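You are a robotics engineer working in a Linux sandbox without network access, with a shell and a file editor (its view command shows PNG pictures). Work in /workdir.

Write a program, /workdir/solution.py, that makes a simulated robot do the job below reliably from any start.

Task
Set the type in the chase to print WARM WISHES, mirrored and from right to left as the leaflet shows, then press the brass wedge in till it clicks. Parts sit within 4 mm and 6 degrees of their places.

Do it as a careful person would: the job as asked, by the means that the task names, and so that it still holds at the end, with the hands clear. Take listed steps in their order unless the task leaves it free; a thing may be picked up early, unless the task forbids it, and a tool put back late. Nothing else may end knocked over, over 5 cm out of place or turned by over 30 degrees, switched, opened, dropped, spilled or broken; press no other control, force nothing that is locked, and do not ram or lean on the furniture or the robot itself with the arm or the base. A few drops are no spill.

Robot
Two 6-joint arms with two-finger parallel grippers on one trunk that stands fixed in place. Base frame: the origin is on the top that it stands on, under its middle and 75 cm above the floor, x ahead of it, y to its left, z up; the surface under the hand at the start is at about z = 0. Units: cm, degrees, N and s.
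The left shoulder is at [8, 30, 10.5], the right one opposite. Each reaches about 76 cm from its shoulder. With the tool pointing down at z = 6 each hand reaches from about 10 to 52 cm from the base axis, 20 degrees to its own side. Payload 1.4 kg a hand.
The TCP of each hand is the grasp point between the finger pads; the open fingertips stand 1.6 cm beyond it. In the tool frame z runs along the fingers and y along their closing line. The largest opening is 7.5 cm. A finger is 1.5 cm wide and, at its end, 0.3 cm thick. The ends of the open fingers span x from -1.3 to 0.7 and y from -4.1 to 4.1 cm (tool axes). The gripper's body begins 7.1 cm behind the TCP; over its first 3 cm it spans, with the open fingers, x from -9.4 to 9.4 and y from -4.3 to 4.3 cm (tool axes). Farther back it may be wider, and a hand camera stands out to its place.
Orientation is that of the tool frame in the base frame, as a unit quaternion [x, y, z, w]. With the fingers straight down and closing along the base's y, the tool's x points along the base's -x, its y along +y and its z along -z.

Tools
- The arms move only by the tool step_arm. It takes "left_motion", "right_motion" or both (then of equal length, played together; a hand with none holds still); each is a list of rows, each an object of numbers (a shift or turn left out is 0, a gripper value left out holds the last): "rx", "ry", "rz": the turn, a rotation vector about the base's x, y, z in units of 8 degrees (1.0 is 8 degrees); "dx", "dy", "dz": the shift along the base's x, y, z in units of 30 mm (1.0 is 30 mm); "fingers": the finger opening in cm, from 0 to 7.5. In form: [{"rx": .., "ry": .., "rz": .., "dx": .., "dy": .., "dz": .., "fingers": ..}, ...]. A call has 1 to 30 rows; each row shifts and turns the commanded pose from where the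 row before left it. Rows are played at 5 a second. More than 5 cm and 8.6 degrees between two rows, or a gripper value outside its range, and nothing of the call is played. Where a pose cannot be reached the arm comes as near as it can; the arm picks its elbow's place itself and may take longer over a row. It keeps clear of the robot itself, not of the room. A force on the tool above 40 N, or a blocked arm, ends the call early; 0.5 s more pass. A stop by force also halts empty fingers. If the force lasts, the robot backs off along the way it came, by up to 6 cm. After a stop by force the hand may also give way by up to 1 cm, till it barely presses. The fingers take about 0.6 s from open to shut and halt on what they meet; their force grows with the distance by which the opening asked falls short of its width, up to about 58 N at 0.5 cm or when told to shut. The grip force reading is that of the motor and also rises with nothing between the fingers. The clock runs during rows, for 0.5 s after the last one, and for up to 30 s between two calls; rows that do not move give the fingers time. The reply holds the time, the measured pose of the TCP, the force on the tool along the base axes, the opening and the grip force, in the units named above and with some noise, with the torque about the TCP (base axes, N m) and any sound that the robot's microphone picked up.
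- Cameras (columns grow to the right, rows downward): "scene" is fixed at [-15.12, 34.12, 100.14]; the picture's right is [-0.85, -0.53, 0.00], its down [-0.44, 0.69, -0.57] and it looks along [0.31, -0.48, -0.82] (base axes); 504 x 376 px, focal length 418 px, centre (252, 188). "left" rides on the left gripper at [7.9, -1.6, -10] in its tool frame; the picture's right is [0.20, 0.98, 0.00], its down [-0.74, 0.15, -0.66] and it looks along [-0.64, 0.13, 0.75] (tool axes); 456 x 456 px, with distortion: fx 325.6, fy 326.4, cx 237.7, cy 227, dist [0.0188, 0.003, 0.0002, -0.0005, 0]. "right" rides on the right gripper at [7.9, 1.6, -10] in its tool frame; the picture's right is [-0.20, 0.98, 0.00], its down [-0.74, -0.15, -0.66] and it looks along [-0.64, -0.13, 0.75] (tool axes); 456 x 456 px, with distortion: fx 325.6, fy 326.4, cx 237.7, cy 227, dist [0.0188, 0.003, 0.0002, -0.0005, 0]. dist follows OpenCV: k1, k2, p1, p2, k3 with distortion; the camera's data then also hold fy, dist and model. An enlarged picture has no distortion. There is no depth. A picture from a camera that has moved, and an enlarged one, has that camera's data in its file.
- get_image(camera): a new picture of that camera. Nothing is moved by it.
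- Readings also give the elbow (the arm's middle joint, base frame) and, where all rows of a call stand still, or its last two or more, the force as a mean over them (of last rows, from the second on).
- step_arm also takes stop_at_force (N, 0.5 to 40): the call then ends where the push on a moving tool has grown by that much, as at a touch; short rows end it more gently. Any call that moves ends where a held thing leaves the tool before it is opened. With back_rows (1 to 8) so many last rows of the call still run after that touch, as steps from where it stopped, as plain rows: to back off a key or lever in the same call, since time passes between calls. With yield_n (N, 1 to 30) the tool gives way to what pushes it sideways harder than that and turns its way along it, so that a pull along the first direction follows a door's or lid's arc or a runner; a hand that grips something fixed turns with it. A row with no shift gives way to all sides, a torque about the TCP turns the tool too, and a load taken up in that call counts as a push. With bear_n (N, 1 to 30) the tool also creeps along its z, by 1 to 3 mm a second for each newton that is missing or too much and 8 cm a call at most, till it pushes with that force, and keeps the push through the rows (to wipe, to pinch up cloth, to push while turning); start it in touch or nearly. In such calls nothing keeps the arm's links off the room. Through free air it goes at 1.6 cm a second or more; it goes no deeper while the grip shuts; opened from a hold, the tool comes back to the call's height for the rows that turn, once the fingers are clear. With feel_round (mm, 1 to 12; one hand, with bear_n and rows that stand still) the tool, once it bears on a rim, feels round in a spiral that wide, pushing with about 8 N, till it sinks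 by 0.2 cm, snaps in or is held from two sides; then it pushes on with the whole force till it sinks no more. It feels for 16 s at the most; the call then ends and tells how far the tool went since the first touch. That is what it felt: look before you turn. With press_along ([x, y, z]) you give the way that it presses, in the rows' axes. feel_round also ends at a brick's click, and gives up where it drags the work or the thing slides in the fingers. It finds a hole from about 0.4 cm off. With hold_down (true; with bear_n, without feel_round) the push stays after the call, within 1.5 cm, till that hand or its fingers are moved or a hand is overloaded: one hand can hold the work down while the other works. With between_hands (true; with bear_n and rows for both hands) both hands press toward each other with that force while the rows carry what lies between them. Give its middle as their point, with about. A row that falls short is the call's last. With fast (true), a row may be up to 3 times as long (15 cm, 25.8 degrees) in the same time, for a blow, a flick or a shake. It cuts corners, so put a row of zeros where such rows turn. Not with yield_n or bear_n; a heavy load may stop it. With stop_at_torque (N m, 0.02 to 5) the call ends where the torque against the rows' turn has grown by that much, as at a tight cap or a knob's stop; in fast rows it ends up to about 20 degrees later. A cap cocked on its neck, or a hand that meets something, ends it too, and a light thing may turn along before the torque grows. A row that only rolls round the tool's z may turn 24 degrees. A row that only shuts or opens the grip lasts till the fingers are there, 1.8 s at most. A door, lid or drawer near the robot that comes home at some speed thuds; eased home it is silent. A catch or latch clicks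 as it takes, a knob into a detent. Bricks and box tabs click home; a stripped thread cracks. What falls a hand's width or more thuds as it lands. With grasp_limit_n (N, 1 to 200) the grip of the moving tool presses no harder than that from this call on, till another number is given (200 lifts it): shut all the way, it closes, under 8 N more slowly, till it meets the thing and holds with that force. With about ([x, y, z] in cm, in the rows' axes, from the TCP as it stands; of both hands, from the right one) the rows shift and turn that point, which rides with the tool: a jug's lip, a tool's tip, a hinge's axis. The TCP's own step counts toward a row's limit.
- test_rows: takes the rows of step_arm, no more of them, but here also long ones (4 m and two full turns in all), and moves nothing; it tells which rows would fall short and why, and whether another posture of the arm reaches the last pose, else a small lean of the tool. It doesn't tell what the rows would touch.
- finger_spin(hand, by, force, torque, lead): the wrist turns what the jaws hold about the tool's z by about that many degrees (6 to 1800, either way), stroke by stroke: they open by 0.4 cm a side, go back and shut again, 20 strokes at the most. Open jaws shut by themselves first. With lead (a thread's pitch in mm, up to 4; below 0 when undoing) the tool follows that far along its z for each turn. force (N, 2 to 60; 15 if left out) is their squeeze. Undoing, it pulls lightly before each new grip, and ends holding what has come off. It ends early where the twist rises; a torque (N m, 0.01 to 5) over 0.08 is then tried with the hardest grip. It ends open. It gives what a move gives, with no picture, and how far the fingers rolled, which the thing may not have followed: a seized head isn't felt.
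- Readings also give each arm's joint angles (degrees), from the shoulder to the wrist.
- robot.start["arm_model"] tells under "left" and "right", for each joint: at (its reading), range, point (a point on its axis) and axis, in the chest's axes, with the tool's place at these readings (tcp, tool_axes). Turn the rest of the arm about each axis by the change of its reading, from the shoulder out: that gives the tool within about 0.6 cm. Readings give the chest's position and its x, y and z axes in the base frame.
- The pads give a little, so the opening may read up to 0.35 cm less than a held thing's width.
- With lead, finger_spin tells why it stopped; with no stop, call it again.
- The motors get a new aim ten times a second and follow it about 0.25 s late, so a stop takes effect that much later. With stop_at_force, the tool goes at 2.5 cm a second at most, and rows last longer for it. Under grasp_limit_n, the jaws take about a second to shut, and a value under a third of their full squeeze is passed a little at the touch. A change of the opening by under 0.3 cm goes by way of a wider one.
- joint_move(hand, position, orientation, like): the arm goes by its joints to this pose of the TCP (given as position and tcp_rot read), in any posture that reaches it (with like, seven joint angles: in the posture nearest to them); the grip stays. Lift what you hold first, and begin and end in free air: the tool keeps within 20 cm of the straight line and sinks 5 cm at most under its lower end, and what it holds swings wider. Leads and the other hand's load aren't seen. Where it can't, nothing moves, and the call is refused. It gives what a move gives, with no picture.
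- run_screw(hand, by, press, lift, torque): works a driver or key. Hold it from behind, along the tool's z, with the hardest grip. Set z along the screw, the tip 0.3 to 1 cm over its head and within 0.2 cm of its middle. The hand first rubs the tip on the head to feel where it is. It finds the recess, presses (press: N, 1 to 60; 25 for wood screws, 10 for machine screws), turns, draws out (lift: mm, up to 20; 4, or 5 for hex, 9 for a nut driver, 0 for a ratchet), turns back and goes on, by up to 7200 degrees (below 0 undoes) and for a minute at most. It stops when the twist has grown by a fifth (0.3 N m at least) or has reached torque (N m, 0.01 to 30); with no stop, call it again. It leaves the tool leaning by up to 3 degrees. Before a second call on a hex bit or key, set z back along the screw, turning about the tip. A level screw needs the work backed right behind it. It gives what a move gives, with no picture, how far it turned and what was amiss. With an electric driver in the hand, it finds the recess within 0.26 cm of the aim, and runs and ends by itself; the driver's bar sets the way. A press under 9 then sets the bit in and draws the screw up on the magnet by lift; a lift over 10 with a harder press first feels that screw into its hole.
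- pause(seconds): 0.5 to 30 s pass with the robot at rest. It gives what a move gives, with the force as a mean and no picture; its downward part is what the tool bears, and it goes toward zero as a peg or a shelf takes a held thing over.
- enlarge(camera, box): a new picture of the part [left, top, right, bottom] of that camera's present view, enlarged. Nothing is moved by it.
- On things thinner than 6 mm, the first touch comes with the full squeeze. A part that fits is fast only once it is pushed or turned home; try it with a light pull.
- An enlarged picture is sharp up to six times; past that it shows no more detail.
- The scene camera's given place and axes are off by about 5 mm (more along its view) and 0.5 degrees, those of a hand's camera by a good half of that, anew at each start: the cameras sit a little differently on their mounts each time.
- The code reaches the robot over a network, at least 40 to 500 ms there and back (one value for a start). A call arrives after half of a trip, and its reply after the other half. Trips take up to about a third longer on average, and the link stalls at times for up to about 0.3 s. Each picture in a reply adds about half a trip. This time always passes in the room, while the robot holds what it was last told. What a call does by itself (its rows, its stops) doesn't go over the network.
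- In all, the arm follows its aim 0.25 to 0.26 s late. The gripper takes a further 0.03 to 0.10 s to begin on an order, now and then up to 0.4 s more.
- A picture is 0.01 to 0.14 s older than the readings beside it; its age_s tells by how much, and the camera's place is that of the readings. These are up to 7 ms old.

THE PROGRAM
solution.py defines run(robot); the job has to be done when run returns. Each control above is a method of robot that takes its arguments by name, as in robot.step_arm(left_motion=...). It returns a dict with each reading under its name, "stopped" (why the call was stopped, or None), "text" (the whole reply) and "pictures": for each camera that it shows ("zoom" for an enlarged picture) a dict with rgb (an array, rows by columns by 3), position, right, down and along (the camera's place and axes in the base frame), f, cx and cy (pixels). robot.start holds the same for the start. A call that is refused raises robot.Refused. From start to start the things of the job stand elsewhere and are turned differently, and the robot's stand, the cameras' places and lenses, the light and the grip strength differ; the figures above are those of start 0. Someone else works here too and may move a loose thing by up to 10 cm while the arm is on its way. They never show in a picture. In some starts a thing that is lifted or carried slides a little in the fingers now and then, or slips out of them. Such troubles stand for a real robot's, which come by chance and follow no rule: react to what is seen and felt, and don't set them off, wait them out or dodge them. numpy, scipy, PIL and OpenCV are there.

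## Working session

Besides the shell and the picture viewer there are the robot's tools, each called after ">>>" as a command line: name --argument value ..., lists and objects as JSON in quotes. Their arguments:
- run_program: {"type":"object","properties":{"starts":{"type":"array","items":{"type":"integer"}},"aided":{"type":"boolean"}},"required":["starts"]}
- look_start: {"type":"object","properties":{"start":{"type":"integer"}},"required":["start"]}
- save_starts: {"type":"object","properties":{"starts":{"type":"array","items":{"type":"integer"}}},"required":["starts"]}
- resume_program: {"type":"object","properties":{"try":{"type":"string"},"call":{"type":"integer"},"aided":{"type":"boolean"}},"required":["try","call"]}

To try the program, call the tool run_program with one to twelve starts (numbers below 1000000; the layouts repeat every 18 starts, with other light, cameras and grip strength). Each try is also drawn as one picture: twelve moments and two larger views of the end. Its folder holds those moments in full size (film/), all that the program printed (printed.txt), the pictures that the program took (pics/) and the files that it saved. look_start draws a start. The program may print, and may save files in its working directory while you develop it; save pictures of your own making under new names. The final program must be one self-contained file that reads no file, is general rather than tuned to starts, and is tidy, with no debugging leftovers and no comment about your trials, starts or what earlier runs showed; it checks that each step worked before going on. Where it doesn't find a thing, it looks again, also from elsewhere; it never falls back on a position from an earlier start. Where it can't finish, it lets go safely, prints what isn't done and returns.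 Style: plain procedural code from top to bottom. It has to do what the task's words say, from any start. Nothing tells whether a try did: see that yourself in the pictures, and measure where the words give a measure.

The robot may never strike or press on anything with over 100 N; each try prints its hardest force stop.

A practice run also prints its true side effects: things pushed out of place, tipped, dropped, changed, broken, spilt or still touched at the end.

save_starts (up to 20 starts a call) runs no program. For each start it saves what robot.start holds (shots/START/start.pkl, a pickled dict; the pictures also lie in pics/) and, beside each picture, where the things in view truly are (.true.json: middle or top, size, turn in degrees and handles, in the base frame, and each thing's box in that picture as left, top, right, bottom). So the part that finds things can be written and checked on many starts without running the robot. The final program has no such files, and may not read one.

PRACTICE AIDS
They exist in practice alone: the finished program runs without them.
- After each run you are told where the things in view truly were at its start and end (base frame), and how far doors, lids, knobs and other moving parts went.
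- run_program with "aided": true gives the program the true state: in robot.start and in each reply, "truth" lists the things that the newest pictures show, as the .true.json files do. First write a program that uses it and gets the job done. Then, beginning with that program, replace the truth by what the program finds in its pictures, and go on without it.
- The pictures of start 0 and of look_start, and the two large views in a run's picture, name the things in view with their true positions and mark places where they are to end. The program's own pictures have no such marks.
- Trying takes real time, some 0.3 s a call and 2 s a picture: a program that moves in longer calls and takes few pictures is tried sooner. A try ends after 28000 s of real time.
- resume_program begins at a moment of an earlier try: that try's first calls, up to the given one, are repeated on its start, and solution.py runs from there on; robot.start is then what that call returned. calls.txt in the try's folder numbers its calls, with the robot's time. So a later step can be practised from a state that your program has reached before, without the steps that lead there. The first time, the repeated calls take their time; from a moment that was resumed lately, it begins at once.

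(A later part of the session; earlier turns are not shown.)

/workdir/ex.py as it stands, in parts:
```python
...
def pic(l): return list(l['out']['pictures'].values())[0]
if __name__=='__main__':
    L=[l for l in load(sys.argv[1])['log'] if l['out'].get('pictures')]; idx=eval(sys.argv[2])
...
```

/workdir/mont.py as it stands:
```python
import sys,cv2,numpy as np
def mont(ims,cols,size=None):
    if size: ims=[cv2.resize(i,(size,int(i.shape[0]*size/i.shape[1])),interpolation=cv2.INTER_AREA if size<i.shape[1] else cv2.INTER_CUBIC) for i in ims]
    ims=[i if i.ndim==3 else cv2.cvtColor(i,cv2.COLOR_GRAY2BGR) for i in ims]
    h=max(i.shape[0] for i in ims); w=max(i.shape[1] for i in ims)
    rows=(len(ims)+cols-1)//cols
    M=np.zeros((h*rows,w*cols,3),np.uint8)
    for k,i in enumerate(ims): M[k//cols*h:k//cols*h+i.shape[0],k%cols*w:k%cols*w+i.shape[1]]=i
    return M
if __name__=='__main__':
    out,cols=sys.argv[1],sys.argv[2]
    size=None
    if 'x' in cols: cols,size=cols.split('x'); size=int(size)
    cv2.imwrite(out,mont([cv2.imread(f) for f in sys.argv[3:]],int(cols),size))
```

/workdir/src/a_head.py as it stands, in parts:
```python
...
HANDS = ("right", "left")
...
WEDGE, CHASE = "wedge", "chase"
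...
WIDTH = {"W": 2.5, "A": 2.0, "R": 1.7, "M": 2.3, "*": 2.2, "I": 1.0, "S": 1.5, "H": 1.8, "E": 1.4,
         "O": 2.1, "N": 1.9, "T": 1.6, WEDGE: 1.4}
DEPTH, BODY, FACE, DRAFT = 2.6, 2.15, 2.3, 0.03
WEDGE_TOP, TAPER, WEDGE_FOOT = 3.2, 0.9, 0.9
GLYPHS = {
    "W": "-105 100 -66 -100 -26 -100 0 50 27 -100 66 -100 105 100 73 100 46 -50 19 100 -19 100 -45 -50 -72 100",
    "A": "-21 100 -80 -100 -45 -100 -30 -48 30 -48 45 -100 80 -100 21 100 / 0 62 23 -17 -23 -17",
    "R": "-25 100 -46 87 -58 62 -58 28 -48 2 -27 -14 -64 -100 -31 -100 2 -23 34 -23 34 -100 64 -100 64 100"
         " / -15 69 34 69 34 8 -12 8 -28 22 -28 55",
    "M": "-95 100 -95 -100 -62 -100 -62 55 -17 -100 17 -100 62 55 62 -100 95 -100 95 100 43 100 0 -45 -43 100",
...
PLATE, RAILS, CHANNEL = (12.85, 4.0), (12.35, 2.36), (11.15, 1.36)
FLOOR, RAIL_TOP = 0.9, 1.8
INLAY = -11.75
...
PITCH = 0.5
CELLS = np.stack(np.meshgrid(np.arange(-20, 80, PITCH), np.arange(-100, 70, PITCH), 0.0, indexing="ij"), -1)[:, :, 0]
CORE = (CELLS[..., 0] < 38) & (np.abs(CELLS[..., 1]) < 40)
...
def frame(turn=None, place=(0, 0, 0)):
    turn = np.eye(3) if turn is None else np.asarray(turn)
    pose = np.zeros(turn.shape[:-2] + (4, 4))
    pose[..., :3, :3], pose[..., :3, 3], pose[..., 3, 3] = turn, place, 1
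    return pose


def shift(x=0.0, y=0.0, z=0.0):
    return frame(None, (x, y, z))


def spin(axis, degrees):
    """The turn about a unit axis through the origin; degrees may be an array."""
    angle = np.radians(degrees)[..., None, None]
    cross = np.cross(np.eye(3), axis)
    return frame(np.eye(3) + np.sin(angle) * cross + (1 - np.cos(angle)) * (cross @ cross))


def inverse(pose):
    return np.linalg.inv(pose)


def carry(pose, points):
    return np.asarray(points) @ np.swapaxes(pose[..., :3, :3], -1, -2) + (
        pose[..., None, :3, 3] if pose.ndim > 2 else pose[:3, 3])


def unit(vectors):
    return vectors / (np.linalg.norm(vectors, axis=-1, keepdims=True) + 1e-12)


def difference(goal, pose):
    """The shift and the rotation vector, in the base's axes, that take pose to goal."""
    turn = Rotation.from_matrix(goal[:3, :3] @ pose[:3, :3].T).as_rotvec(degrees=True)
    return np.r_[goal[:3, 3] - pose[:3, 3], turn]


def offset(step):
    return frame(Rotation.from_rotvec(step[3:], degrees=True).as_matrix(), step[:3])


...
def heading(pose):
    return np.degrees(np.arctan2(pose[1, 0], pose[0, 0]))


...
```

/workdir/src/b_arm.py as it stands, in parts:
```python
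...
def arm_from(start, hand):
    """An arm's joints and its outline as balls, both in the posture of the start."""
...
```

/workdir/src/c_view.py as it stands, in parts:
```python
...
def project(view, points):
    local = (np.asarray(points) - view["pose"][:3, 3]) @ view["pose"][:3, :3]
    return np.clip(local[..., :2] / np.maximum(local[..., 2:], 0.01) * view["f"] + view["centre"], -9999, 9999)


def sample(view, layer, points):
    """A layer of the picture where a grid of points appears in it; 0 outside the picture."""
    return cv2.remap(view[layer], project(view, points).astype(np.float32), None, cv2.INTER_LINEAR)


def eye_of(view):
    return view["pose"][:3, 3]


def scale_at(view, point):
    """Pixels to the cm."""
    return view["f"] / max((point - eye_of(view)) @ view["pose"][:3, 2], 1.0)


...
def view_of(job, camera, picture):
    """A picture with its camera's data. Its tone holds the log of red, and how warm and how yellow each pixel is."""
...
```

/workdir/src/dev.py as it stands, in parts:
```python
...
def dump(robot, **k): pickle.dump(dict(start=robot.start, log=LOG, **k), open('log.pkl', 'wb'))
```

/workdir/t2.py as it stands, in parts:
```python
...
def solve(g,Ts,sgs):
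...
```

```bash
cd /workdir
cat > off.py <<'E'
import pickle,glob,time,sys,os
for _f in sorted(glob.glob('/workdir/src/[a-z]_*.py')): exec(compile(open(_f).read(),_f,'exec'))
from mont import mont
np.set_printoptions(precision=2, suppress=True, linewidth=200)
def load(run): return pickle.load(open(glob.glob(f'/workdir/runs/{run}*/log.pkl')[0],'rb'))
def kind_of(name):
    if name.startswith('letter'): return name.split()[1].upper()
    return {'snowflake block':'*','brass wedge':WEDGE,'type chase':CHASE}.get(name)
class Fake:
    def __init__(s,start): s.start=start
def job_of(start):
    if 'new_job' in globals(): return new_job(Fake(start))
    job={'robot':Fake(start),'now':start}
    for h in HANDS: job[h]=arm_from(start,h)
    return job
def view_in(job,l):
    job['now']=l['read']; p=list(l['out']['pictures'].values())[0]
    v=view_of(job,l['args']['camera'],p); v['rgb']=p['rgb']; v['n']=l['n']; v['truth']=l['out'].get('truth'); return v
def views(run):
    d=load(run); job=job_of(d['start'])
    return job,[view_in(job,l) for l in d['log'] if l['out'].get('pictures')]
RUNS=['009_start%d'%s for s in (20,33,22,23,25,31,35,28)]
def show(ims,cols,size=None): cv2.imwrite('/workdir/pics/a.png',mont([i[...,::-1] if i.ndim==3 else i for i in ims],cols,size))
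E
cat > t7.py <<'E'
from off import *
ims=[];sizes={}
for r in RUNS:
    job,V=views(r)
    for v in V:
        for t in v['truth']: sizes[t['name']]=(t['size'],t['foot_top_z'])
    for k in (0,10):
        v=V[k]; t=v['tone']; c=sample(v,'clear',CELLS)>.99; m=np.median(sample(v,'tone',CELLS)[c&CORE&(CELLS[...,0]>0)],0); print(r,v['camera'],m)
        if r in RUNS[:4]:
            ims+= [v['rgb'],np.clip((t[...,1]-m[1])*200+128,0,255).astype(np.uint8),np.clip((t[...,2]-m[2])*600+128,0,255).astype(np.uint8)]
print({k:v for k,v in sizes.items() if v[1][1]>2.8 or 'tray' in k})
show(ims,6,330)
E
python t7.py
```

```text
009_start20 scene [ 4.89  0.53 -0.04]
009_start20 right [ 4.62  0.63 -0.04]
009_start33 scene [ 4.65  0.42 -0.04]
009_start33 right [ 4.6   0.64 -0.41]
009_start22 scene [ 4.71  0.63 -0.04]
009_start22 right [ 4.62  0.55 -0.37]
009_start23 scene [ 4.87  0.63 -0.05]
009_start23 right [ 4.75  0.59 -0.04]
009_start25 scene [ 4.61  0.59 -0.03]
009_start25 right [ 4.59  0.59 -0.41]
009_start31 scene [ 4.82  0.55 -0.02]
009_start31 right [ 4.58  0.76 -0.02]
009_start35 scene [ 4.76  0.38 -0.03]
009_start35 right [ 4.65  0.56 -0.4 ]
009_start28 scene [ 4.68  0.56 -0.03]
009_start28 right [ 4.58  0.54 -0.39]
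{'brass wedge': ([1.4, 2.6, 3.2], [0.0, 3.2]), 'teal album cover': ([12.5, 11.5, 1.7], [1.4, 3.1]), 'red type tray': ([18.0, 20.0, 0.8], [0.0, 0.8]), 'green type tray': ([18.0, 20.0, 0.8], [0.0, 0.8]), 'type leaflet': ([42.0, 19.3, 26.5], [0.0, 26.5]), 'album back board': ([12.5, 11.5, 6.0], [0.8, 6.8])}
```

View /workdir/pics/a.png

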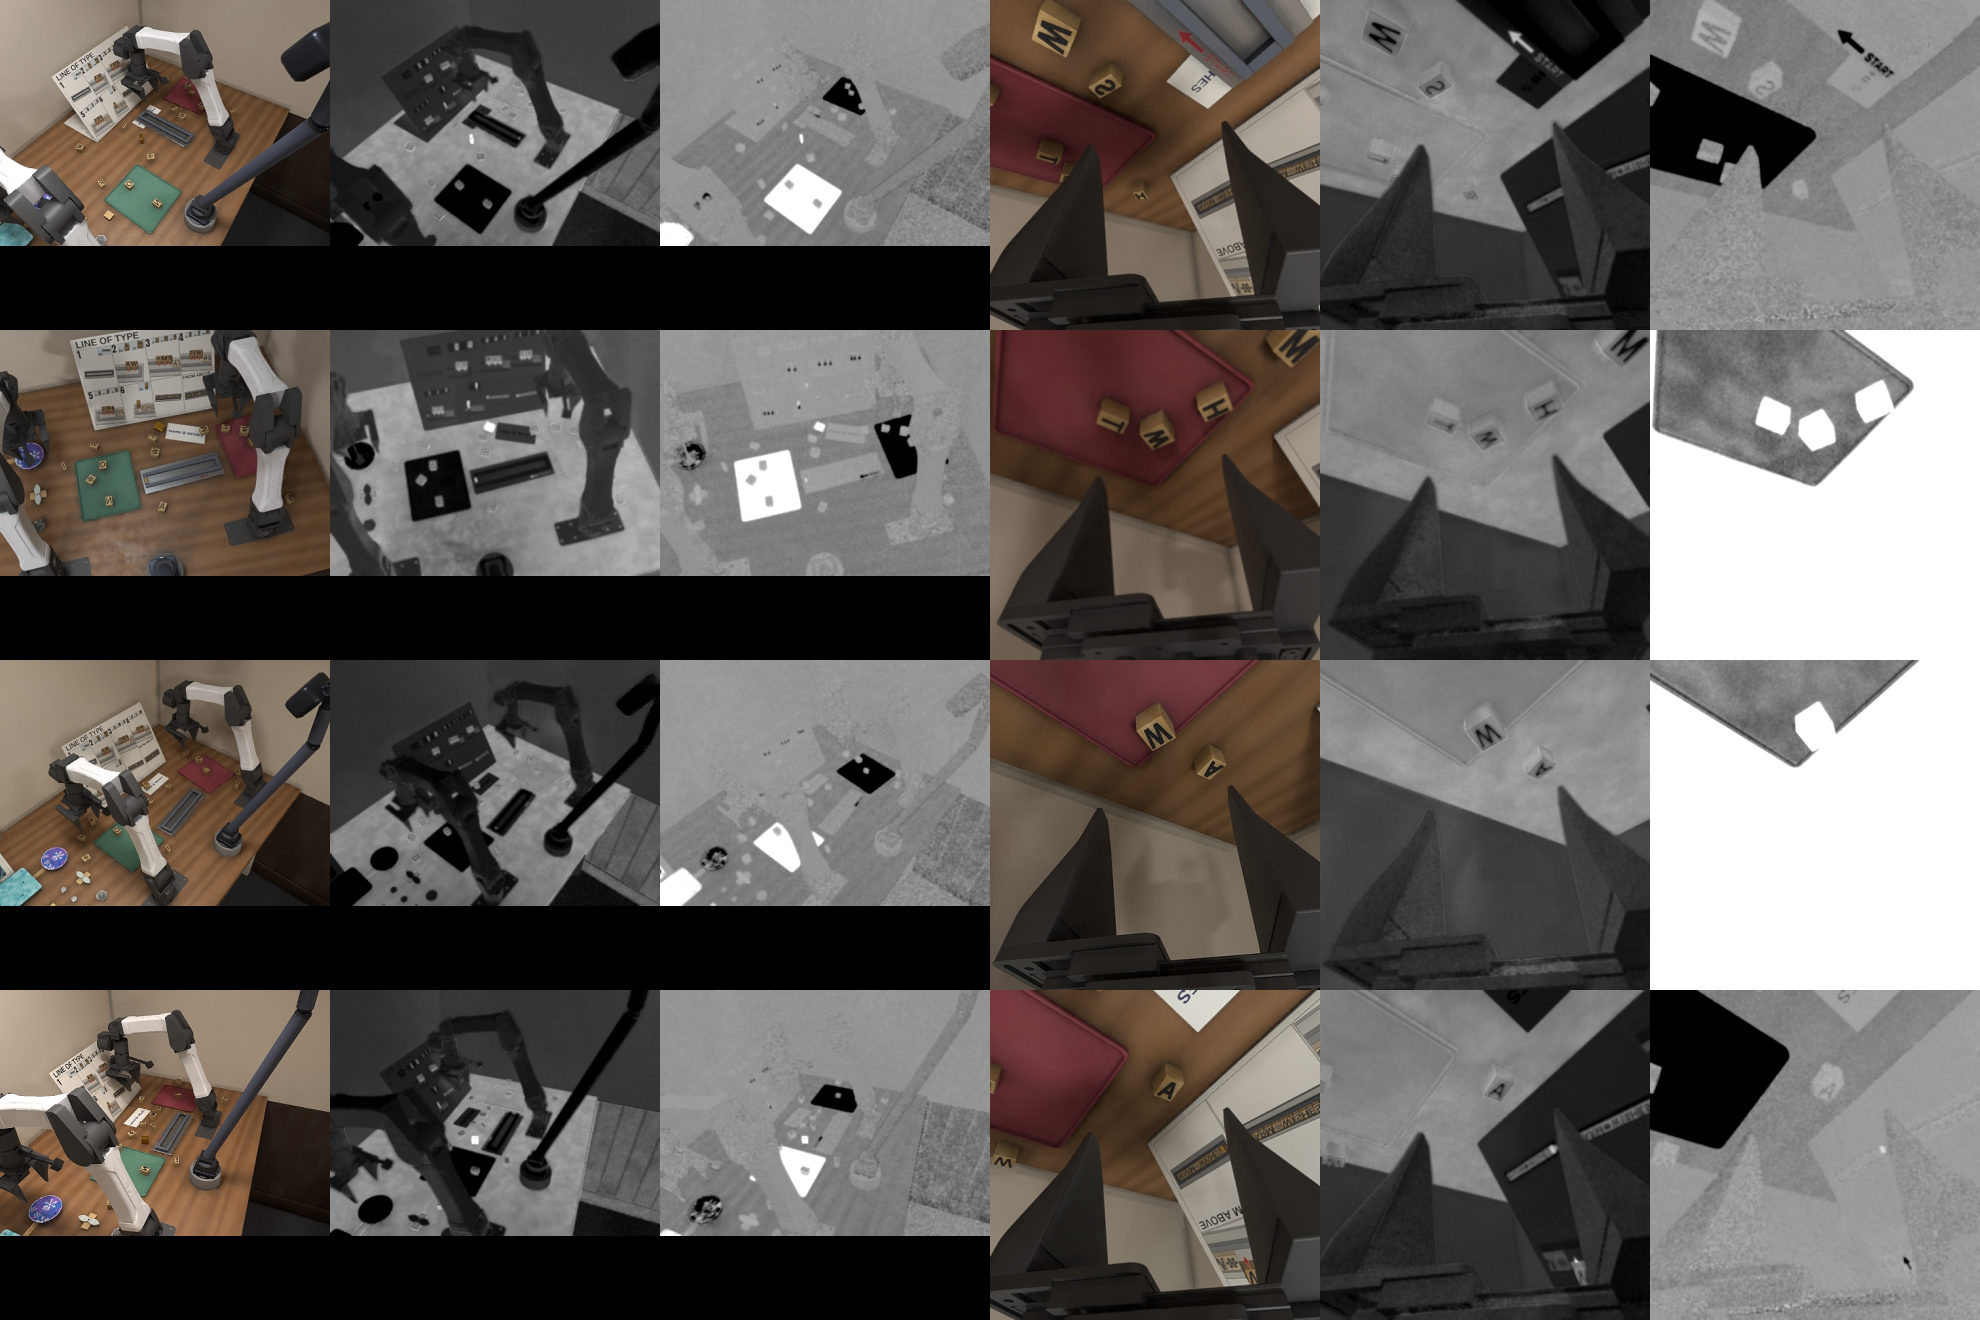

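```bash
cd /workdir && cat > src/d_find.py <<'E'
# ---------------------------------------------------------------- shapes

def ring(half_x, half_y, z, x=0.0):
    return np.array([(x - half_x, -half_y, z), (x + half_x, -half_y, z), (x + half_x, half_y, z), (x - half_x, half_y, z)])


def glyph_loops(kind):
    """A glyph's outlines, each run through with the ink on its left."""
    loops = [np.array(text.split(), float).reshape(-1, 2) / 100 for text in GLYPHS.get(kind, "").split("/") if text]
    if kind == "*":
        loops = [np.vstack([loops[0] @ spin(Z, turn)[:2, :2].T for turn in range(0, 360, 60)])]
    return [loop if (cv2.contourArea(np.float32(loop), True) > 0) == (index == 0) else loop[::-1]
            for index, loop in enumerate(loops)]


def shape_of(kind):
    """A thing's edges, cut into short pieces, and the boxes that fill it."""
    if kind == CHASE:
        rings = [ring(*PLATE, FLOOR), ring(0.3, 0.8, RAIL_TOP, INLAY)]
        rings += [ring(*half, z) for half, z in product((RAILS, CHANNEL), (FLOOR, RAIL_TOP))]
        boxes = [((-PLATE[0], -PLATE[1], 0), (*PLATE, FLOOR))]
        for side in (1, -1):
            boxes.append(np.sort([(-RAILS[0], side * CHANNEL[1], 0), (RAILS[0], side * RAILS[1], RAIL_TOP)], axis=0))
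            boxes.append(np.sort([(side * CHANNEL[0], -RAILS[1], 0), (side * RAILS[0], RAILS[1], RAIL_TOP)], axis=0))
        edges, size = [], np.array([2 * PLATE[0], 2 * PLATE[1], RAIL_TOP])
    else:
        width = WIDTH[kind]
        levels = ((WEDGE_FOOT, 0), (width, TAPER), (width, WEDGE_TOP)) if kind == WEDGE else ((width, 0), (width, BODY))
        rings = [ring(wide / 2, DEPTH / 2, z) for wide, z in levels]
        edges = [(a, b, 0) for low, high in zip(rings, rings[1:]) for a, b in zip(low, high)]
        boxes = [(low[0], low[2] * [1, 1, 0] + high[0, 2] * Z) for low, high in zip(rings, rings[1:])]
        rings, size = [rings[0], rings[-1]], np.array([width, DEPTH, WEDGE_TOP if kind == WEDGE else FACE])
    glyph = [np.column_stack([loop, np.full(len(loop), BODY)]) for loop in glyph_loops(kind)]
    for inked, loops in enumerate((rings, glyph)):
        edges += [(a, b, inked) for loop in loops for a, b in zip(loop, np.roll(loop, -1, axis=0))]
    pieces = []
    for a, b, inked in edges:
        count = max(1, round(np.linalg.norm(b - a) / (0.8 if kind == CHASE else 0.3)))
        pieces += [(a + (b - a) * (index + 0.5) / count, (b - a) / count / 2, inked) for index in range(count)]
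    points, halves, inked = (np.array(column) for column in zip(*pieces))
    return {"points": points, "halves": halves, "inked": inked > 0, "boxes": np.array(boxes, float), "size": size,
            "middle": size * Z / 2}


SHAPES = {kind: shape_of(kind) for kind in (*WIDTH, CHASE)}


def middle_of(kind, pose):
    return carry(pose, SHAPES[kind]["middle"])


def boxes_of(kind, pose):
    return [(pose, low, high) for low, high in SHAPES[kind]["boxes"]]


def resting(kind, turns, place, ground=0.0):
    """Poses with these turns whose middle is over place and whose lowest corner is on the ground."""
    shape, poses = SHAPES[kind], np.array(turns)
    height = ground + np.abs(poses[..., 2, :3]) @ shape["size"] / 2
    poses[..., :3, 3] = place * (X + Y) + height[..., None] * Z - poses[..., :3, :3] @ shape["middle"]
    return poses


def hidden(points, eye, boxes):
    """Which points have one of the boxes between themselves and the eye; all in the boxes' own frame."""
    ray, covered = eye - points + 1e-9, False
    for low, high in boxes:
        first, second = (low + 0.02 - points) / ray, (high - 0.02 - points) / ray
        enter, leave = np.minimum(first, second).max(-1), np.maximum(first, second).min(-1)
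        covered = covered | (enter < leave) & (leave > 0) & (enter < 1)
    return covered


def edges_seen(kind, poses, eye):
    """Where the pieces of a thing's edges appear to the eye, and which of them it can see, for several poses."""
    shape = SHAPES[kind]
    eyes = carry(inverse(poses), eye[None])
    outward = unit(np.cross(shape["halves"], Z))
    behind = shape["inked"] & (((eyes - shape["points"]) * (outward * (FACE - BODY) + DRAFT * Z)).sum(-1) < 0)
    points = shape["points"] + behind[..., None] * ((FACE - BODY) * Z - DRAFT * outward)
    facing = unit(eyes - shape["middle"])[..., 2] > 0.3
    seen = ~hidden(points, eyes, shape["boxes"]) & (facing | ~shape["inked"])
    return carry(poses, points), shape["halves"] @ np.swapaxes(poses[:, :3, :3], 1, 2), seen


# ---------------------------------------------------------------- matching shapes to a picture

def contrast(change, inked):
    """How much a change of tone across an edge looks like one: ink must be darker, other edges may go either way."""
    strength = np.where(inked, np.maximum(change[..., 0], 0) / 2, np.linalg.norm(change * [1, 1.3, 3], axis=-1))
    return strength ** 2 / (strength ** 2 + 0.04 ** 2)


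def edge_peaks(view, pixels, along, inked, reach):
    """Look across each piece of edge: the offsets in pixels of the changes of tone there, and their contrasts."""
    across, steps = unit(along[:, ::-1] * [-1, 1]), np.arange(-reach - 1, reach + 2)
    grid = (pixels[:, None, None] + steps[:, None, None] * across[:, None, None]
            + np.linspace(-0.7, 0.7, 5)[:, None] * along[:, None, None]).astype(np.float32).reshape(len(pixels), -1, 2)
    tone = cv2.remap(view["tone"], grid, None, cv2.INTER_LINEAR).reshape(len(pixels), -1, 5, 3).mean(2)
    clear = cv2.remap(view["clear"], grid, None, cv2.INTER_LINEAR).reshape(len(pixels), -1, 5).min(2) > 0.99
    change = tone[:, 2:] - tone[:, :-2]
    strength = np.where(inked[:, None], np.maximum(change[..., 0], 0), np.linalg.norm(change * [1, 1.3, 3], axis=-1))
    before, here, after = strength[:, :-2], strength[:, 1:-1], strength[:, 2:]
    weights = contrast(change[:, 1:-1], inked[:, None]) * ((here > before) & (here >= after) & clear[:, 4:] & clear[:, :-4])
    offsets = steps[2:-2] + np.clip((before - after) / (2 * (before - 2 * here + after) - 1e-9), -0.5, 0.5)
    best = np.argsort(-weights, axis=1)[:, :min(14, reach)]
    return np.take_along_axis(offsets, best, 1), np.take_along_axis(weights, best, 1)


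def fit(view, kind, pose, spread, axes=np.eye(3), others=()):
    """Bring a thing's edges onto those in the picture, starting from a pose that is known within spread.

    spread holds cm along and degrees about the axes; others are boxes that may hide the thing.
    Returns the pose with the shares of edges that are in sight and that match, or None.
    """
    shape, chance = SHAPES[kind], np.random.default_rng(0)
    pivot = frame(axes, middle_of(kind, pose))
    local, state = inverse(pivot) @ pose, np.zeros(6)

    def posed(values):
        return pivot @ offset(values * spread) @ local

    narrow, fine = 1.0, max(1.0, 0.022 * scale_at(view, pivot[:3, 3]))
    for _ in range(5):
        points, halves, seen = (item[0] for item in edges_seen(kind, posed(state)[None], eye_of(view)))
        facing = seen.sum()
        seen &= sample(view, "clear", points[None])[0] > 0.99
        for other, low, high in others:
            seen &= ~hidden(carry(inverse(other), points), carry(inverse(other), eye_of(view)), [(low, high)])
        if seen.sum() < 12:
            return None
        points, inked = points[seen], shape["inked"][seen]
        pixels = project(view, points)
        along = project(view, points + halves[seen]) - pixels
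        moved = [project(view, carry(posed(state + step) @ inverse(posed(state)), points)) for step in 0.01 * np.eye(6)]
        lever = ((np.array(moved) - pixels) * unit(along[:, ::-1] * [-1, 1])).sum(-1).T / 0.01
        doubt = narrow * np.median(np.linalg.norm(lever, axis=1))
        reach = int(np.clip(2.5 * doubt, 4 * fine, 110))
        offsets, weights = edge_peaks(view, pixels, along, inked, reach)
        coarse, trials = max(1.3 * fine, doubt / 6), np.zeros((1, 6))
        if doubt > 2 * fine:
            table = (weights[:, None] * np.exp(
                -0.5 * ((np.arange(-reach, reach + 1)[:, None] - offsets[:, None]) / coarse) ** 2)).max(2)
            table[:, [0, -1]] = 0
            trials = np.vstack([trials, chance.normal(size=(int(min(5000, 150 * doubt)), 6)) * narrow])
            columns = np.clip(np.rint(trials @ lever.T).astype(int) + reach, 0, 2 * reach)
            votes = table[np.arange(len(table)), columns].sum(1) - 0.5 * ((trials + state) ** 2).sum(1)
            trials = trials[np.argsort(-votes)[:int(min(40, 2 * doubt))]]
        for width in np.geomspace(1.3 * coarse, fine, 9):
            misses = offsets - (trials @ lever.T)[..., None]
            matches = weights * np.exp(-0.5 * (misses / width) ** 2)
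            nearest = matches.argmax(2)[..., None]
            matches, misses = (np.take_along_axis(item, nearest, 2)[..., 0] for item in (matches, misses))
            normal = (matches[:, None] * lever.T) @ lever / width ** 2 + 2 * np.eye(6)
            pull = (matches * misses) @ lever / width ** 2 - 2 * (trials + state)
            trials = trials + np.linalg.solve(normal, pull[..., None])[..., 0]
        best = np.argmax(matches.sum(1) - 0.7 * ((trials + state) ** 2).sum(1))
        state, matches, narrow = state + trials[best], matches[best], narrow / 3.5
        if doubt < 2 * fine and np.abs(lever @ trials[best]).max() < 2 * fine:
            break
    length = 2 * np.linalg.norm(halves[seen], axis=1)
    body, ink = (matches[part] @ length[part] / (length[part].sum() + 0.3) for part in (~inked, inked))
    return {"kind": kind, "pose": posed(state), "sight": seen.sum() / facing, "body": body, "ink": ink,
            "inked": inked.sum() / max(1, shape["inked"].sum()), "score": (matches - 0.5) @ length, "view": view}


def guesses(view, poses_of, point, reach, pitch):
    """Slide the edges of posed things over the table around a point. Returns (votes, kind, pose), best first.

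    poses_of holds poses at the point for each kind; reach is how far they slide in steps of pitch.
    """
    slide = int(reach / pitch)
    half = slide + int((14 if CHASE in poses_of else 4.5) / pitch)
    steps = (np.arange(3 * (2 * half + 1)) - 3 * half - 1) * pitch / 3
    plane = point + steps[:, None, None] * X + steps[:, None] * Y
    tone, clear = (cv2.resize(sample(view, layer, plane), (2 * half + 1,) * 2, interpolation=cv2.INTER_AREA)
                   for layer in ("tone", "clear"))
    slopes = np.stack(np.gradient(cv2.GaussianBlur(tone, (0, 0), 0.6), axis=(0, 1))) * 1.3
    clear, near = cv2.erode(clear, np.ones((5, 5))) > 0.99, cv2.getStructuringElement(cv2.MORPH_CROSS, (3, 3))
    layers = []
    for inked, angle in product((False, True), np.radians(np.arange(16) * 22.5)):
        across, beside = (np.cos(turn) * slopes[0] + np.sin(turn) * slopes[1] for turn in (angle, angle + np.pi / 2))
        strength = np.linalg.norm(across, axis=-1)
        aligned = (strength ** 2 / (strength ** 2 + (beside ** 2).sum(-1) + 1e-9)) ** 3
        match = (contrast(across, inked) * aligned * clear).astype(np.float32)
        layers.append(np.where(clear, 50 * (match + cv2.dilate(match, near)) - 40, -8).astype(np.int8))
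    windows = np.lib.stride_tricks.sliding_window_view(np.array(layers), (2 * slide + 1,) * 2, axis=(1, 2))

    def on_plane(points):
        ray = points - eye_of(view)
        return (eye_of(view) + ray * (point[2] - eye_of(view)[2]) / ray[..., 2:] - point)[..., :2] / pitch

    found = []
    for kind, poses in poses_of.items():
        shape = SHAPES[kind]
        points, halves, seen = edges_seen(kind, poses, eye_of(view))
        cells = on_plane(points)
        along = on_plane(points + halves) - cells
        layer = np.rint(np.arctan2(-along[..., 0], along[..., 1]) * 8 / np.pi).astype(int) % 16 + 16 * shape["inked"]
        cells = np.clip(np.rint(cells).astype(int) + half - slide, 0, 2 * (half - slide))
        length = 0.02 * np.linalg.norm(shape["halves"], axis=1).mean()
        for pose, shown, index, cell in zip(poses, seen, layer, cells):
            votes = windows[index[shown], cell[shown, 0], cell[shown, 1]].sum(0, dtype=np.int16)
            best = np.array(np.unravel_index(votes.argmax(), votes.shape))
            found.append((votes.max() * length, kind, shift(*(best - slide) * pitch) @ pose))
    return sorted(found, key=lambda guess: -guess[0])


E
cat > t8.py <<'E'
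from off import *
for r in RUNS:
    job,V=views(r); out={}
    for v in V:
        t=sample(v,'tone',CELLS[::2,::2])[(sample(v,'clear',CELLS[::2,::2])>.99)&(unit(eye_of(v)-CELLS[::2,::2])[...,2]>.5)&(CELLS[::2,::2,0]>-5)]
        t=t[(abs(t[:,2]+.04)<.07)&(t[:,1]>.33)]
        if len(t)>40: out.setdefault(v['camera'],[]).append((np.percentile(t[:,1],60),np.median(t[:,2])))
    print(r,{k:(len(a),np.percentile(np.array(a)[:,0],[0,50,100]).round(2).tolist(),np.percentile(np.array(a)[:,1],[0,100]).round(3).tolist()) for k,a in out.items()})
E
python t8.py
```

```text
009_start20 {'scene': (7, [0.62, 0.64, 0.68], [-0.044, -0.038]), 'right': (12, [0.6, 0.65, 0.69], [-0.049, -0.038]), 'left': (9, [0.55, 0.61, 0.65], [-0.041, -0.032])}
009_start33 {'scene': (7, [0.5, 0.56, 0.6], [-0.045, -0.039]), 'right': (12, [0.61, 0.7, 0.71], [-0.057, -0.041]), 'left': (9, [0.53, 0.66, 0.69], [-0.047, -0.036])}
009_start22 {'scene': (7, [0.66, 0.71, 0.72], [-0.044, -0.034]), 'right': (9, [0.62, 0.66, 0.68], [-0.035, -0.024]), 'left': (9, [0.53, 0.66, 0.7], [-0.043, -0.027])}
009_start23 {'scene': (7, [0.69, 0.72, 0.73], [-0.051, -0.046]), 'right': (7, [0.54, 0.62, 0.66], [-0.041, -0.027]), 'left': (12, [0.55, 0.62, 0.68], [-0.045, -0.036])}
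009_start25 {'scene': (7, [0.61, 0.64, 0.65], [-0.029, -0.025]), 'right': (14, [0.46, 0.63, 0.67], [-0.056, -0.04]), 'left': (7, [0.6, 0.66, 0.69], [-0.053, -0.043])}
009_start31 {'scene': (7, [0.61, 0.69, 0.73], [-0.024, -0.014]), 'right': (14, [0.72, 0.76, 0.79], [-0.029, -0.017]), 'left': (7, [0.55, 0.66, 0.72], [-0.025, -0.013])}
009_start35 {'scene': (7, [0.42, 0.51, 0.53], [-0.032, -0.024]), 'right': (6, [0.62, 0.65, 0.67], [-0.042, -0.035]), 'left': (11, [0.49, 0.57, 0.6], [-0.031, -0.019])}
009_start28 {'scene': (7, [0.58, 0.62, 0.64], [-0.033, -0.027]), 'right': (11, [0.51, 0.6, 0.64], [-0.036, -0.021]), 'left': (10, [0.58, 0.65, 0.69], [-0.052, -0.037])}
```

```bash
cd /workdir && cat >> src/d_find.py <<'E'
# ---------------------------------------------------------------- finding things

UPRIGHT = spin(Z, np.arange(0, 360, 10))
TIPPED = np.vstack([UPRIGHT @ spin(axis, angle) for axis, angle in ((Y, 90), (Y, -90), (X, 90), (X, -90))])


def table_in_sight(view, cells=CELLS, slant=60):
    return (sample(view, "clear", cells) > 0.99) & (unit(eye_of(view) - cells)[..., 2] > np.cos(np.radians(slant)))


def read_colours(job, view):
    """Add layers for wood, trays, tan blocks and brass, judged against the wood that this camera has seen."""
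    tones = sample(view, "tone", CELLS)[table_in_sight(view) & (CELLS[..., 0] > -5)]
    tones = tones[(tones[:, 1] > 0.33) & (np.abs(tones[:, 2] + 0.04) < 0.07)]
    known = job["wood tones"].setdefault(view["camera"], [(0.64, -0.035)])
    if len(tones) > 300:
        known += [(np.percentile(tones[:, 1], 60), np.median(tones[:, 2]))] * 2
    warm, yellow = np.moveaxis(cv2.GaussianBlur(view["tone"], (0, 0), 1.0)[..., 1:] - np.median(known, axis=0), -1, 0)
    for name, mask in (("wood", (warm > -0.24) & (np.abs(yellow) < 0.04)),
                       ("tray", (warm > -0.3) & (yellow < -0.15) | (warm < -0.55) & (yellow > 0.15)),
                       ("tan", (warm > -0.3) & (yellow > 0.04)),
                       ("brass", (warm > 0.17) & (yellow > 0.08))):
        view[name] = mask * view["clear"]


def silhouette(view, kind, pose, grow=0.0):
    """A mask of the pixels that a thing covers."""
    shape, mask = SHAPES[kind], np.zeros(view["clear"].shape, np.uint8)
    corners = shape["middle"] + (shape["size"] / 2 + grow) * list(product((1, -1), repeat=3))
    return cv2.fillConvexPoly(mask, cv2.convexHull(np.rint(project(view, carry(pose, corners))).astype(np.int32)), 1) > 0


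def likeness(view, kind, pose):
    """How well the dark and the light of a block's face go with its glyph, from -1 to 1."""
    steps = np.arange(-1.2, 1.21, 0.06)
    ink = np.zeros((len(steps),) * 2, np.uint8)
    loops = [np.rint((loop + 1.2) / 0.06 * 8).astype(np.int32) for loop in glyph_loops(kind)]
    cv2.fillPoly(ink, loops, 1, shift=3)
    face = carry(pose, steps[:, None, None] * Y + steps[:, None] * X + (BODY + FACE) / 2 * Z)
    shown = (sample(view, "clear", face) > 0.99) & (np.abs(steps) < WIDTH[kind] / 2 - 0.08)
    if shown.sum() < 100 or np.ptp(ink[shown]) == 0:
        return 0.0
    return -np.corrcoef(ink[shown], sample(view, "tone", face)[shown, 0])[0, 1]


def judge(found):
    """Add to a fit how much of it has the thing's colour and how like its glyph it is."""
    view, kind, pose = found["view"], found["kind"], found["pose"]
    inside = silhouette(view, kind, pose, -0.15) & (view["clear"] > 0)
    found["brass"], found["tan"] = (view[layer][inside].sum() / (inside.sum() + 1) for layer in ("brass", "tan"))
    found["like"] = likeness(view, kind, pose) if kind in GLYPHS and found["inked"] > 0.3 else 0.0
    return found


def along_ray(view, point):
    ray = unit(point - eye_of(view))
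    side = unit(np.cross(ray, view["pose"][:3, 1]))
    return np.column_stack([side, np.cross(ray, side), ray])


def refit(view, kind, pose, cm=0.15, depth=1.0, degrees=4.0, others=()):
    """Fit a thing that is known within cm across the line of sight and within depth along it."""
    axes = along_ray(view, middle_of(kind, pose))
    found = fit(view, kind, pose, np.array([cm, cm, depth, degrees, degrees, degrees]), axes, others)
    return found and judge(found)


def identify(view, point, kinds, turns):
    """The best fit among these kinds and turns for what lies near a point."""
    tried, fits = [], []
    for _, kind, pose in guesses(view, {kind: resting(kind, turns, point, 0.15) for kind in kinds}, point, 1.7, 0.12):
        misses = [np.abs(difference(pose, before)) for same, before in tried if same == kind]
        if all(miss[:3].max() > 0.4 or miss[3:].max() > 25 for miss in misses):
            tried.append((kind, pose))
            fits.append(refit(view, kind, pose))
        if len(tried) == 5:
            break
    return max(filter(None, fits), key=lambda found: found["score"], default=None)


def next_spot(view, tan):
    """The point at block height that has most tan around it, or None."""
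    share = cv2.GaussianBlur(sample({**view, "tan": tan}, "tan", CELLS + 1.5 * Z), (0, 0), 0.9 / PITCH)
    share[~table_in_sight(view, CELLS + 1.5 * Z, 62) | (CELLS[..., 0] < -8)] = 0
    cell = np.unravel_index(share.argmax(), share.shape)
    return CELLS[cell] + 1.5 * Z if share[cell] > 0.2 else None


E
cat > t9.py <<'E'
from off import *
res=[];T0=time.time()
for r in RUNS[int(sys.argv[1])::2]:
    job,V=views(r); job['wood tones']={}
    for v in V:
        read_colours(job,v); tan=v['tan'].copy(); tr=[t for t in v['truth'] if kind_of(t['name']) not in (None,CHASE)]; hit=set()
        if scale_at(v,np.array([25,-20,0]))<7 and v['camera']=='scene': continue
        for _ in range(16):
            p=next_spot(v,tan)
            if p is None: break
            t0=time.time()
            f=identify(v,p,WIDTH,UPRIGHT)
            near=min(tr,key=lambda t:np.linalg.norm((np.array(t['centre'])-p)[:2]),default=None)
            if near and np.linalg.norm((np.array(near['centre'])-p)[:2])>4: near=None
            if near: hit.add(id(near))
            if f:
                res.append(dict({k:x for k,x in f.items() if k!='view'},run=r,n=v['n'],p=p,near=near,scale=scale_at(v,p),slant=np.degrees(np.arccos(unit(eye_of(v)-p)[2])),dt=time.time()-t0,cam=v['camera']))
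                if f['score']>3: tan[silhouette(v,f['kind'],f['pose'],.3)]=0
            cv2.circle(tan,project(v,p).astype(int).tolist(),int(1.7*scale_at(v,p)),0,-1)
        for t in tr:
            c=np.array(t['centre'])
            if id(t) not in hit and table_in_sight(v,c+np.array([[[0,0,0],[2,2,0],[2,-2,0],[-2,2,0],[-2,-2,0]]]),58).all(): print('no spot',r,v['n'],t['name'],c)
    print(r,time.time()-T0,flush=True)
pickle.dump(res,open(f't9_{sys.argv[1]}.pkl','wb'))
E
export OMP_NUM_THREADS=1 OPENBLAS_NUM_THREADS=1; (python t9.py 0 > t9a.txt 2>&1 & python t9.py 1 > t9b.txt 2>&1; wait); tail -n 20 t9a.txt t9b.txt
```

```text
==> t9a.txt <==
009_start20 11.488560438156128
no spot 009_start22 19 letter m block [ 16.4 -36.4   1.2]
009_start22 19.591646909713745
no spot 009_start25 11 letter m block [ 15.3 -37.    1.2]
009_start25 30.11864709854126
009_start35 39.989073038101196

==> t9b.txt <==
009_start33 12.93588662147522
no spot 009_start23 22 letter e block [10.7 -2.8  1.2]
009_start23 23.162410020828247
no spot 009_start31 20 letter w block [ 15.1 -30.3   1.2]
009_start31 36.27660012245178
no spot 009_start28 22 letter m block [13.  -2.3  1.2]
009_start28 45.64439272880554
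```

```bash
cd /workdir && cat > t10.py <<'E'
from off import *
R=sum([pickle.load(open(f't9_{i}.pkl','rb')) for i in (0,1)],[])
def ok(f):
    t=f['near']
    if not t or kind_of(t['name'])!=f['kind'] or t['tilt']>45: return False
    per=180 if f['kind'] in ('I','*','S','H','O','N',WEDGE) else 360
    return abs((heading(f['pose'])-t['yaw']+per/2)%per-per/2)<14
print(len(R),np.mean([f['dt'] for f in R]))
def row(f): return f"{f['run'][4:]} {f['n']} {f['kind']}/{f['near'] and kind_of(f['near']['name'])} sc{f['score']:.1f} b{f['body']:.2f} i{f['ink']:.2f} L{f['like']:.2f} s{f['sight']:.2f} tan{f['tan']:.2f} br{f['brass']:.2f} px{f['scale']:.0f} sl{f['slant']:.0f}"
for name,sel in (('letters',lambda f:f['kind']!=WEDGE),('wedge',lambda f:f['kind']==WEDGE)):
    for good in (True,False):
        F=[f for f in R if sel(f) and ok(f)==good]; print(name,good,len(F))
        for k in ('score','body','ink','like','sight','tan','brass'): print('   ',k,np.percentile([f[k] for f in F],[0,3,10,50,90,97,100]))
for f in sorted([f for f in R if not ok(f) and f['kind']!=WEDGE],key=lambda f:-f['like'])[:12]: print(row(f))
for f in sorted([f for f in R if not ok(f) and f['kind']==WEDGE],key=lambda f:-f['brass'])[:8]: print(row(f))
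for k in WIDTH:
    F=[f for f in R if ok(f) and f['kind']==k]
    fl=[abs((heading(f['pose'])-f['near']['yaw']+180)%360-180)>90 for f in F]
    print(k,len(F),'like',np.percentile([f['like'] for f in F],[5,50]),'ink',np.percentile([f['ink'] for f in F],[5,50]),'body',np.percentile([f['body'] for f in F],[5,50]),'flip',round(np.mean(fl),2))
E
python t10.py
```

```text
1001 0.0751701747025405
letters True 474
    score [ 1.64  3.7   5.54  9.33 12.04 13.13 14.95]
    body [0.58 0.66 0.73 0.81 0.88 0.91 0.95]
    ink [0.25 0.56 0.65 0.81 0.9  0.91 0.94]
    like [0.   0.66 0.75 0.83 0.88 0.92 0.94]
    sight [0.26 0.56 0.76 1.   1.   1.   1.  ]
    tan [0.19 0.36 0.52 0.8  0.96 0.99 1.  ]
    brass [0. 0. 0. 0. 0. 0. 0.]
letters False 285
    score [-3.54 -1.71  0.58  3.31 10.01 11.72 13.32]
    body [0.32 0.45 0.54 0.68 0.85 0.9  0.95]
    ink [0.   0.   0.08 0.52 0.84 0.9  0.93]
    like [-0.59 -0.21  0.    0.42  0.84  0.87  0.9 ]
    sight [0.25 0.39 0.51 1.   1.   1.   1.  ]
    tan [0.   0.07 0.21 0.55 0.93 0.99 1.  ]
    brass [0.   0.   0.   0.   0.03 0.34 0.99]
wedge True 50
    score [1.03 2.92 3.82 6.48 7.67 9.17 9.56]
    body [0.62 0.65 0.75 0.82 0.89 0.92 0.94]
    ink [0. 0. 0. 0. 0. 0. 0.]
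    like [0. 0. 0. 0. 0. 0. 0.]
    sight [0.38 0.48 0.64 1.   1.   1.   1.  ]
    tan [0.67 0.69 0.85 0.99 1.   1.   1.  ]
    brass [0.07 0.35 0.71 0.96 1.   1.   1.  ]
wedge False 192
    score [-3.41 -1.99 -0.69  1.07  3.93  5.83  7.66]
    body [0.34 0.37 0.45 0.56 0.72 0.79 0.87]
    ink [0. 0. 0. 0. 0. 0. 0.]
    like [0. 0. 0. 0. 0. 0. 0.]
    sight [0.26 0.34 0.52 1.   1.   1.   1.  ]
    tan [0.   0.   0.09 0.46 0.88 0.98 1.  ]
    brass [0.   0.   0.   0.   0.07 0.6  0.99]
start25 28 O/None sc11.6 b0.84 i0.92 L0.90 s1.00 tan0.69 br0.00 px13 sl30
start35 31 O/None sc12.9 b0.90 i0.92 L0.90 s1.00 tan0.75 br0.00 px14 sl28
start33 17 T/None sc3.9 b0.82 i0.47 L0.89 s0.62 tan0.30 br0.00 px16 sl51
start28 31 O/None sc11.6 b0.85 i0.90 L0.88 s1.00 tan0.68 br0.00 px16 sl18
start20 3 O/None sc10.2 b0.81 i0.92 L0.88 s0.91 tan0.62 br0.00 px10 sl31
start20 5 T/M sc9.9 b0.87 i0.86 L0.88 s1.00 tan0.32 br0.00 px10 sl49
start22 32 O/None sc11.9 b0.88 i0.87 L0.88 s1.00 tan0.75 br0.00 px14 sl25
start22 11 T/None sc8.9 b0.81 i0.88 L0.88 s1.00 tan0.50 br0.00 px10 sl45
start23 15 T/None sc8.9 b0.82 i0.85 L0.88 s1.00 tan0.30 br0.00 px12 sl51
start20 7 O/None sc11.9 b0.85 i0.93 L0.87 s1.00 tan0.71 br0.00 px9 sl31
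start25 17 T/None sc8.7 b0.87 i0.67 L0.87 s1.00 tan0.34 br0.00 px14 sl53
start20 2 T/M sc9.5 b0.85 i0.86 L0.87 s1.00 tan0.22 br0.00 px9 sl49
start33 6 wedge/wedge sc3.4 b0.65 i0.00 L0.00 s1.00 tan1.00 br0.99 px9 sl29
start33 7 wedge/wedge sc3.1 b0.63 i0.00 L0.00 s1.00 tan1.00 br0.98 px9 sl29
start31 11 wedge/wedge sc5.6 b0.75 i0.00 L0.00 s1.00 tan0.99 br0.96 px8 sl56
start31 9 wedge/None sc1.5 b0.56 i0.00 L0.00 s0.99 tan0.93 br0.87 px14 sl34
start33 25 wedge/wedge sc0.8 b0.53 i0.00 L0.00 s1.00 tan0.81 br0.77 px10 sl47
start33 25 wedge/wedge sc2.6 b0.61 i0.00 L0.00 s1.00 tan0.69 br0.65 px10 sl45
start31 7 wedge/None sc0.5 b0.52 i0.00 L0.00 s1.00 tan0.74 br0.58 px10 sl47
start31 7 wedge/None sc2.0 b0.60 i0.00 L0.00 s0.82 tan0.66 br0.56 px10 sl47
W 84 like [0.73 0.82] ink [0.57 0.76] body [0.73 0.82] flip 0.0
A 44 like [0.79 0.85] ink [0.63 0.83] body [0.73 0.8 ] flip 0.0
R 37 like [0.72 0.81] ink [0.65 0.88] body [0.7 0.8] flip 0.0
M 27 like [0.69 0.78] ink [0.66 0.72] body [0.66 0.78] flip 0.0
* 36 like [0.78 0.83] ink [0.39 0.71] body [0.78 0.84] flip 0.64
I 41 like [0.81 0.88] ink [0.59 0.86] body [0.72 0.84] flip 0.51
S 89 like [0.72 0.82] ink [0.7  0.84] body [0.69 0.8 ] flip 0.07
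H 36 like [0.59 0.78] ink [0.65 0.85] body [0.66 0.77] flip 0.33
E 35 like [0.73 0.83] ink [0.61 0.85] body [0.63 0.81] flip 0.0
O 17 like [0.84 0.89] ink [0.6  0.84] body [0.75 0.82] flip 0.53
N 11 like [0.75 0.79] ink [0.67 0.78] body [0.7  0.82] flip 0.55
T 17 like [0.83 0.86] ink [0.6  0.85] body [0.8  0.84] flip 0.0
wedge 50 like [0. 0.] ink [0. 0.] body [0.68 0.82] flip 0.52
```

```bash
cd /workdir && cat > t10.py <<'E'
from off import *
R=sum([pickle.load(open(f't9_{i}.pkl','rb')) for i in (0,1)],[])
ALL={}
for r in RUNS:
    for l in load(r)['log']:
        for t in l['out'].get('truth') or []:
            if kind_of(t['name']) not in (None,CHASE): ALL.setdefault(r,{})[tuple(t['centre'])]=t
def ok(f):
    m=middle_of(f['kind'],f['pose']); near=sorted([t for t in ALL[f['run']].values() if np.linalg.norm((t['centre']-m)[:2])<5],key=lambda t:np.linalg.norm((t['centre']-m)[:2])); f['near']=near[0] if near else None
    per=180 if f['kind'] in ('I','*','S','H','O','N',WEDGE) else 360
    return any(kind_of(t['name'])==f['kind'] and t['tilt']<45 and abs((heading(f['pose'])-t['yaw']+per/2)%per-per/2)<14 for t in near)
def row(f): return f"{f['run'][4:]} {f['n']} {f['kind']}/{f['near'] and kind_of(f['near']['name'])} sc{f['score']:.1f} b{f['body']:.2f} i{f['ink']:.2f} L{f['like']:.2f} s{f['sight']:.2f} tan{f['tan']:.2f} br{f['brass']:.2f} px{f['scale']:.0f} sl{f['slant']:.0f} {f['p'][:2]}"
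def tile(f):
    p=[list(l['out']['pictures'].values())[0] for l in load(f['run'])['log'] if l['n']==f['n']][0]; job=job_of(load(f['run'])['start'])
    v=view_in(job,[l for l in load(f['run'])['log'] if l['n']==f['n']][0]); u=project(v,middle_of(f['kind'],f['pose'])); k=200/(8*f['scale'])
    M=np.array([[k,0,100-k*u[0]],[0,k,100-k*u[1]]]); im=cv2.warpAffine(v['rgb'],M,(200,200),flags=cv2.INTER_CUBIC)
    P,H,s=[x[0] for x in edges_seen(f['kind'],f['pose'][None],eye_of(v))]
    for q in project(v,P[s]): cv2.circle(im,(k*(q-u)+100).round().astype(int).tolist(),1,(0,255,0),-1)
    cv2.putText(im,f"{f['kind']} {f['score']:.1f} {f['like']:.2f}",(2,14),0,.5,(255,255,0),1); return im
if __name__=='__main__':
    B=sorted([f for f in R if not ok(f) and f['kind']!=WEDGE and f['sight']>.6],key=lambda f:-f['like'])[:20]
    for f in B: print(row(f))
    G=sorted([f for f in R if ok(f) and f['kind']!=WEDGE and f['sight']>.6],key=lambda f:f['score'])[:10]
    for f in G: print(' +',row(f))
    show([tile(f) for f in B+G],10,160)
E
python t10.py
```

```text
start31 5 T/None sc9.3 b0.85 i0.84 L0.86 s1.00 tan0.43 br0.00 px10 sl51 [ 29. -69.]
start31 2 T/None sc9.0 b0.83 i0.85 L0.84 s1.00 tan0.40 br0.00 px8 sl51 [ 29. -69.]
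start31 4 I/None sc0.5 b0.43 i0.79 L0.83 s1.00 tan0.72 br0.03 px8 sl36 [30.5 15.5]
start31 29 I/None sc1.9 b0.53 i0.71 L0.83 s1.00 tan0.67 br0.03 px11 sl47 [31.5 19.5]
start23 31 I/None sc4.6 b0.65 i0.81 L0.82 s1.00 tan0.75 br0.00 px9 sl48 [25.  40.5]
start31 7 I/None sc0.3 b0.43 i0.73 L0.82 s1.00 tan0.70 br0.00 px10 sl36 [30.5 15.5]
start33 5 W/None sc2.9 b0.53 i0.64 L0.78 s0.84 tan0.61 br0.00 px9 sl41 [ 71.5 -28.5]
start20 31 I/None sc4.2 b0.66 i0.71 L0.75 s1.00 tan0.79 br0.00 px11 sl41 [30.5 34.5]
start35 25 H/None sc4.8 b0.59 i0.76 L0.74 s1.00 tan0.59 br0.00 px9 sl55 [58.5  5. ]
start23 19 I/None sc1.4 b0.53 i0.63 L0.71 s1.00 tan0.16 br0.07 px12 sl48 [ 18. -27.]
start23 27 I/None sc4.3 b0.71 i0.70 L0.70 s0.83 tan0.50 br0.00 px7 sl62 [51.5 -8.5]
start20 33 I/E sc-2.1 b0.32 i0.67 L0.70 s1.00 tan0.23 br0.00 px10 sl42 [24. 15.]
start35 5 W/None sc3.9 b0.59 i0.64 L0.69 s0.83 tan0.74 br0.00 px9 sl37 [ 68.  -31.5]
start35 5 A/None sc4.5 b0.62 i0.68 L0.68 s1.00 tan0.27 br0.00 px9 sl34 [ 65.  -23.5]
start20 2 I/None sc2.0 b0.53 i0.73 L0.68 s1.00 tan0.00 br0.00 px11 sl40 [ 19.5 -26.5]
start25 25 E/S sc3.6 b0.71 i0.57 L0.67 s0.69 tan0.93 br0.00 px14 sl40 [ 33. -20.]
start35 5 R/None sc4.4 b0.59 i0.73 L0.66 s1.00 tan0.68 br0.00 px9 sl35 [ 68.  -21.5]
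start25 7 T/None sc2.3 b0.55 i0.65 L0.65 s1.00 tan0.24 br0.08 px8 sl62 [ 60.5 -19.5]
start35 5 T/None sc3.1 b0.59 i0.65 L0.65 s1.00 tan0.31 br0.00 px9 sl31 [ 52.5 -28. ]
start22 3 H/M sc3.4 b0.66 i0.67 L0.64 s0.61 tan0.76 br0.00 px9 sl48 [ 14.5 -35. ]
 + start28 4 I/I sc1.6 b0.65 i0.25 L0.76 s0.79 tan0.95 br0.00 px8 sl45 [ 13.  -18.5]
 + start33 27 E/E sc1.9 b0.64 i0.45 L0.47 s0.84 tan0.94 br0.00 px8 sl56 [40.5 -9. ]
 + start25 17 A/A sc3.1 b0.58 i0.61 L0.64 s1.00 tan0.74 br0.00 px14 sl54 [  7. -42.]
 + start25 22 W/W sc3.1 b0.70 i0.43 L0.63 s0.84 tan0.92 br0.00 px9 sl50 [ 31.5 -22. ]
 + start33 35 E/E sc3.2 b0.60 i0.64 L0.88 s0.91 tan0.84 br0.00 px47 sl45 [41.5 -5. ]
 + start33 25 H/H sc3.2 b0.77 i0.40 L0.58 s0.62 tan0.50 br0.00 px9 sl59 [ 38.  -32.5]
 + start33 37 E/E sc3.2 b0.58 i0.69 L0.87 s0.90 tan0.84 br0.00 px47 sl45 [41.5 -5. ]
 + start33 6 T/T sc3.6 b0.70 i0.64 L0.80 s0.67 tan0.36 br0.00 px10 sl30 [ 33.  -36.5]
 + start25 8 H/H sc3.7 b0.68 i0.68 L0.82 s0.61 tan0.86 br0.00 px14 sl34 [ 42.5 -37.5]
 + start33 17 T/T sc3.9 b0.82 i0.47 L0.89 s0.62 tan0.30 br0.00 px16 sl51 [ 32.5 -37. ]
```

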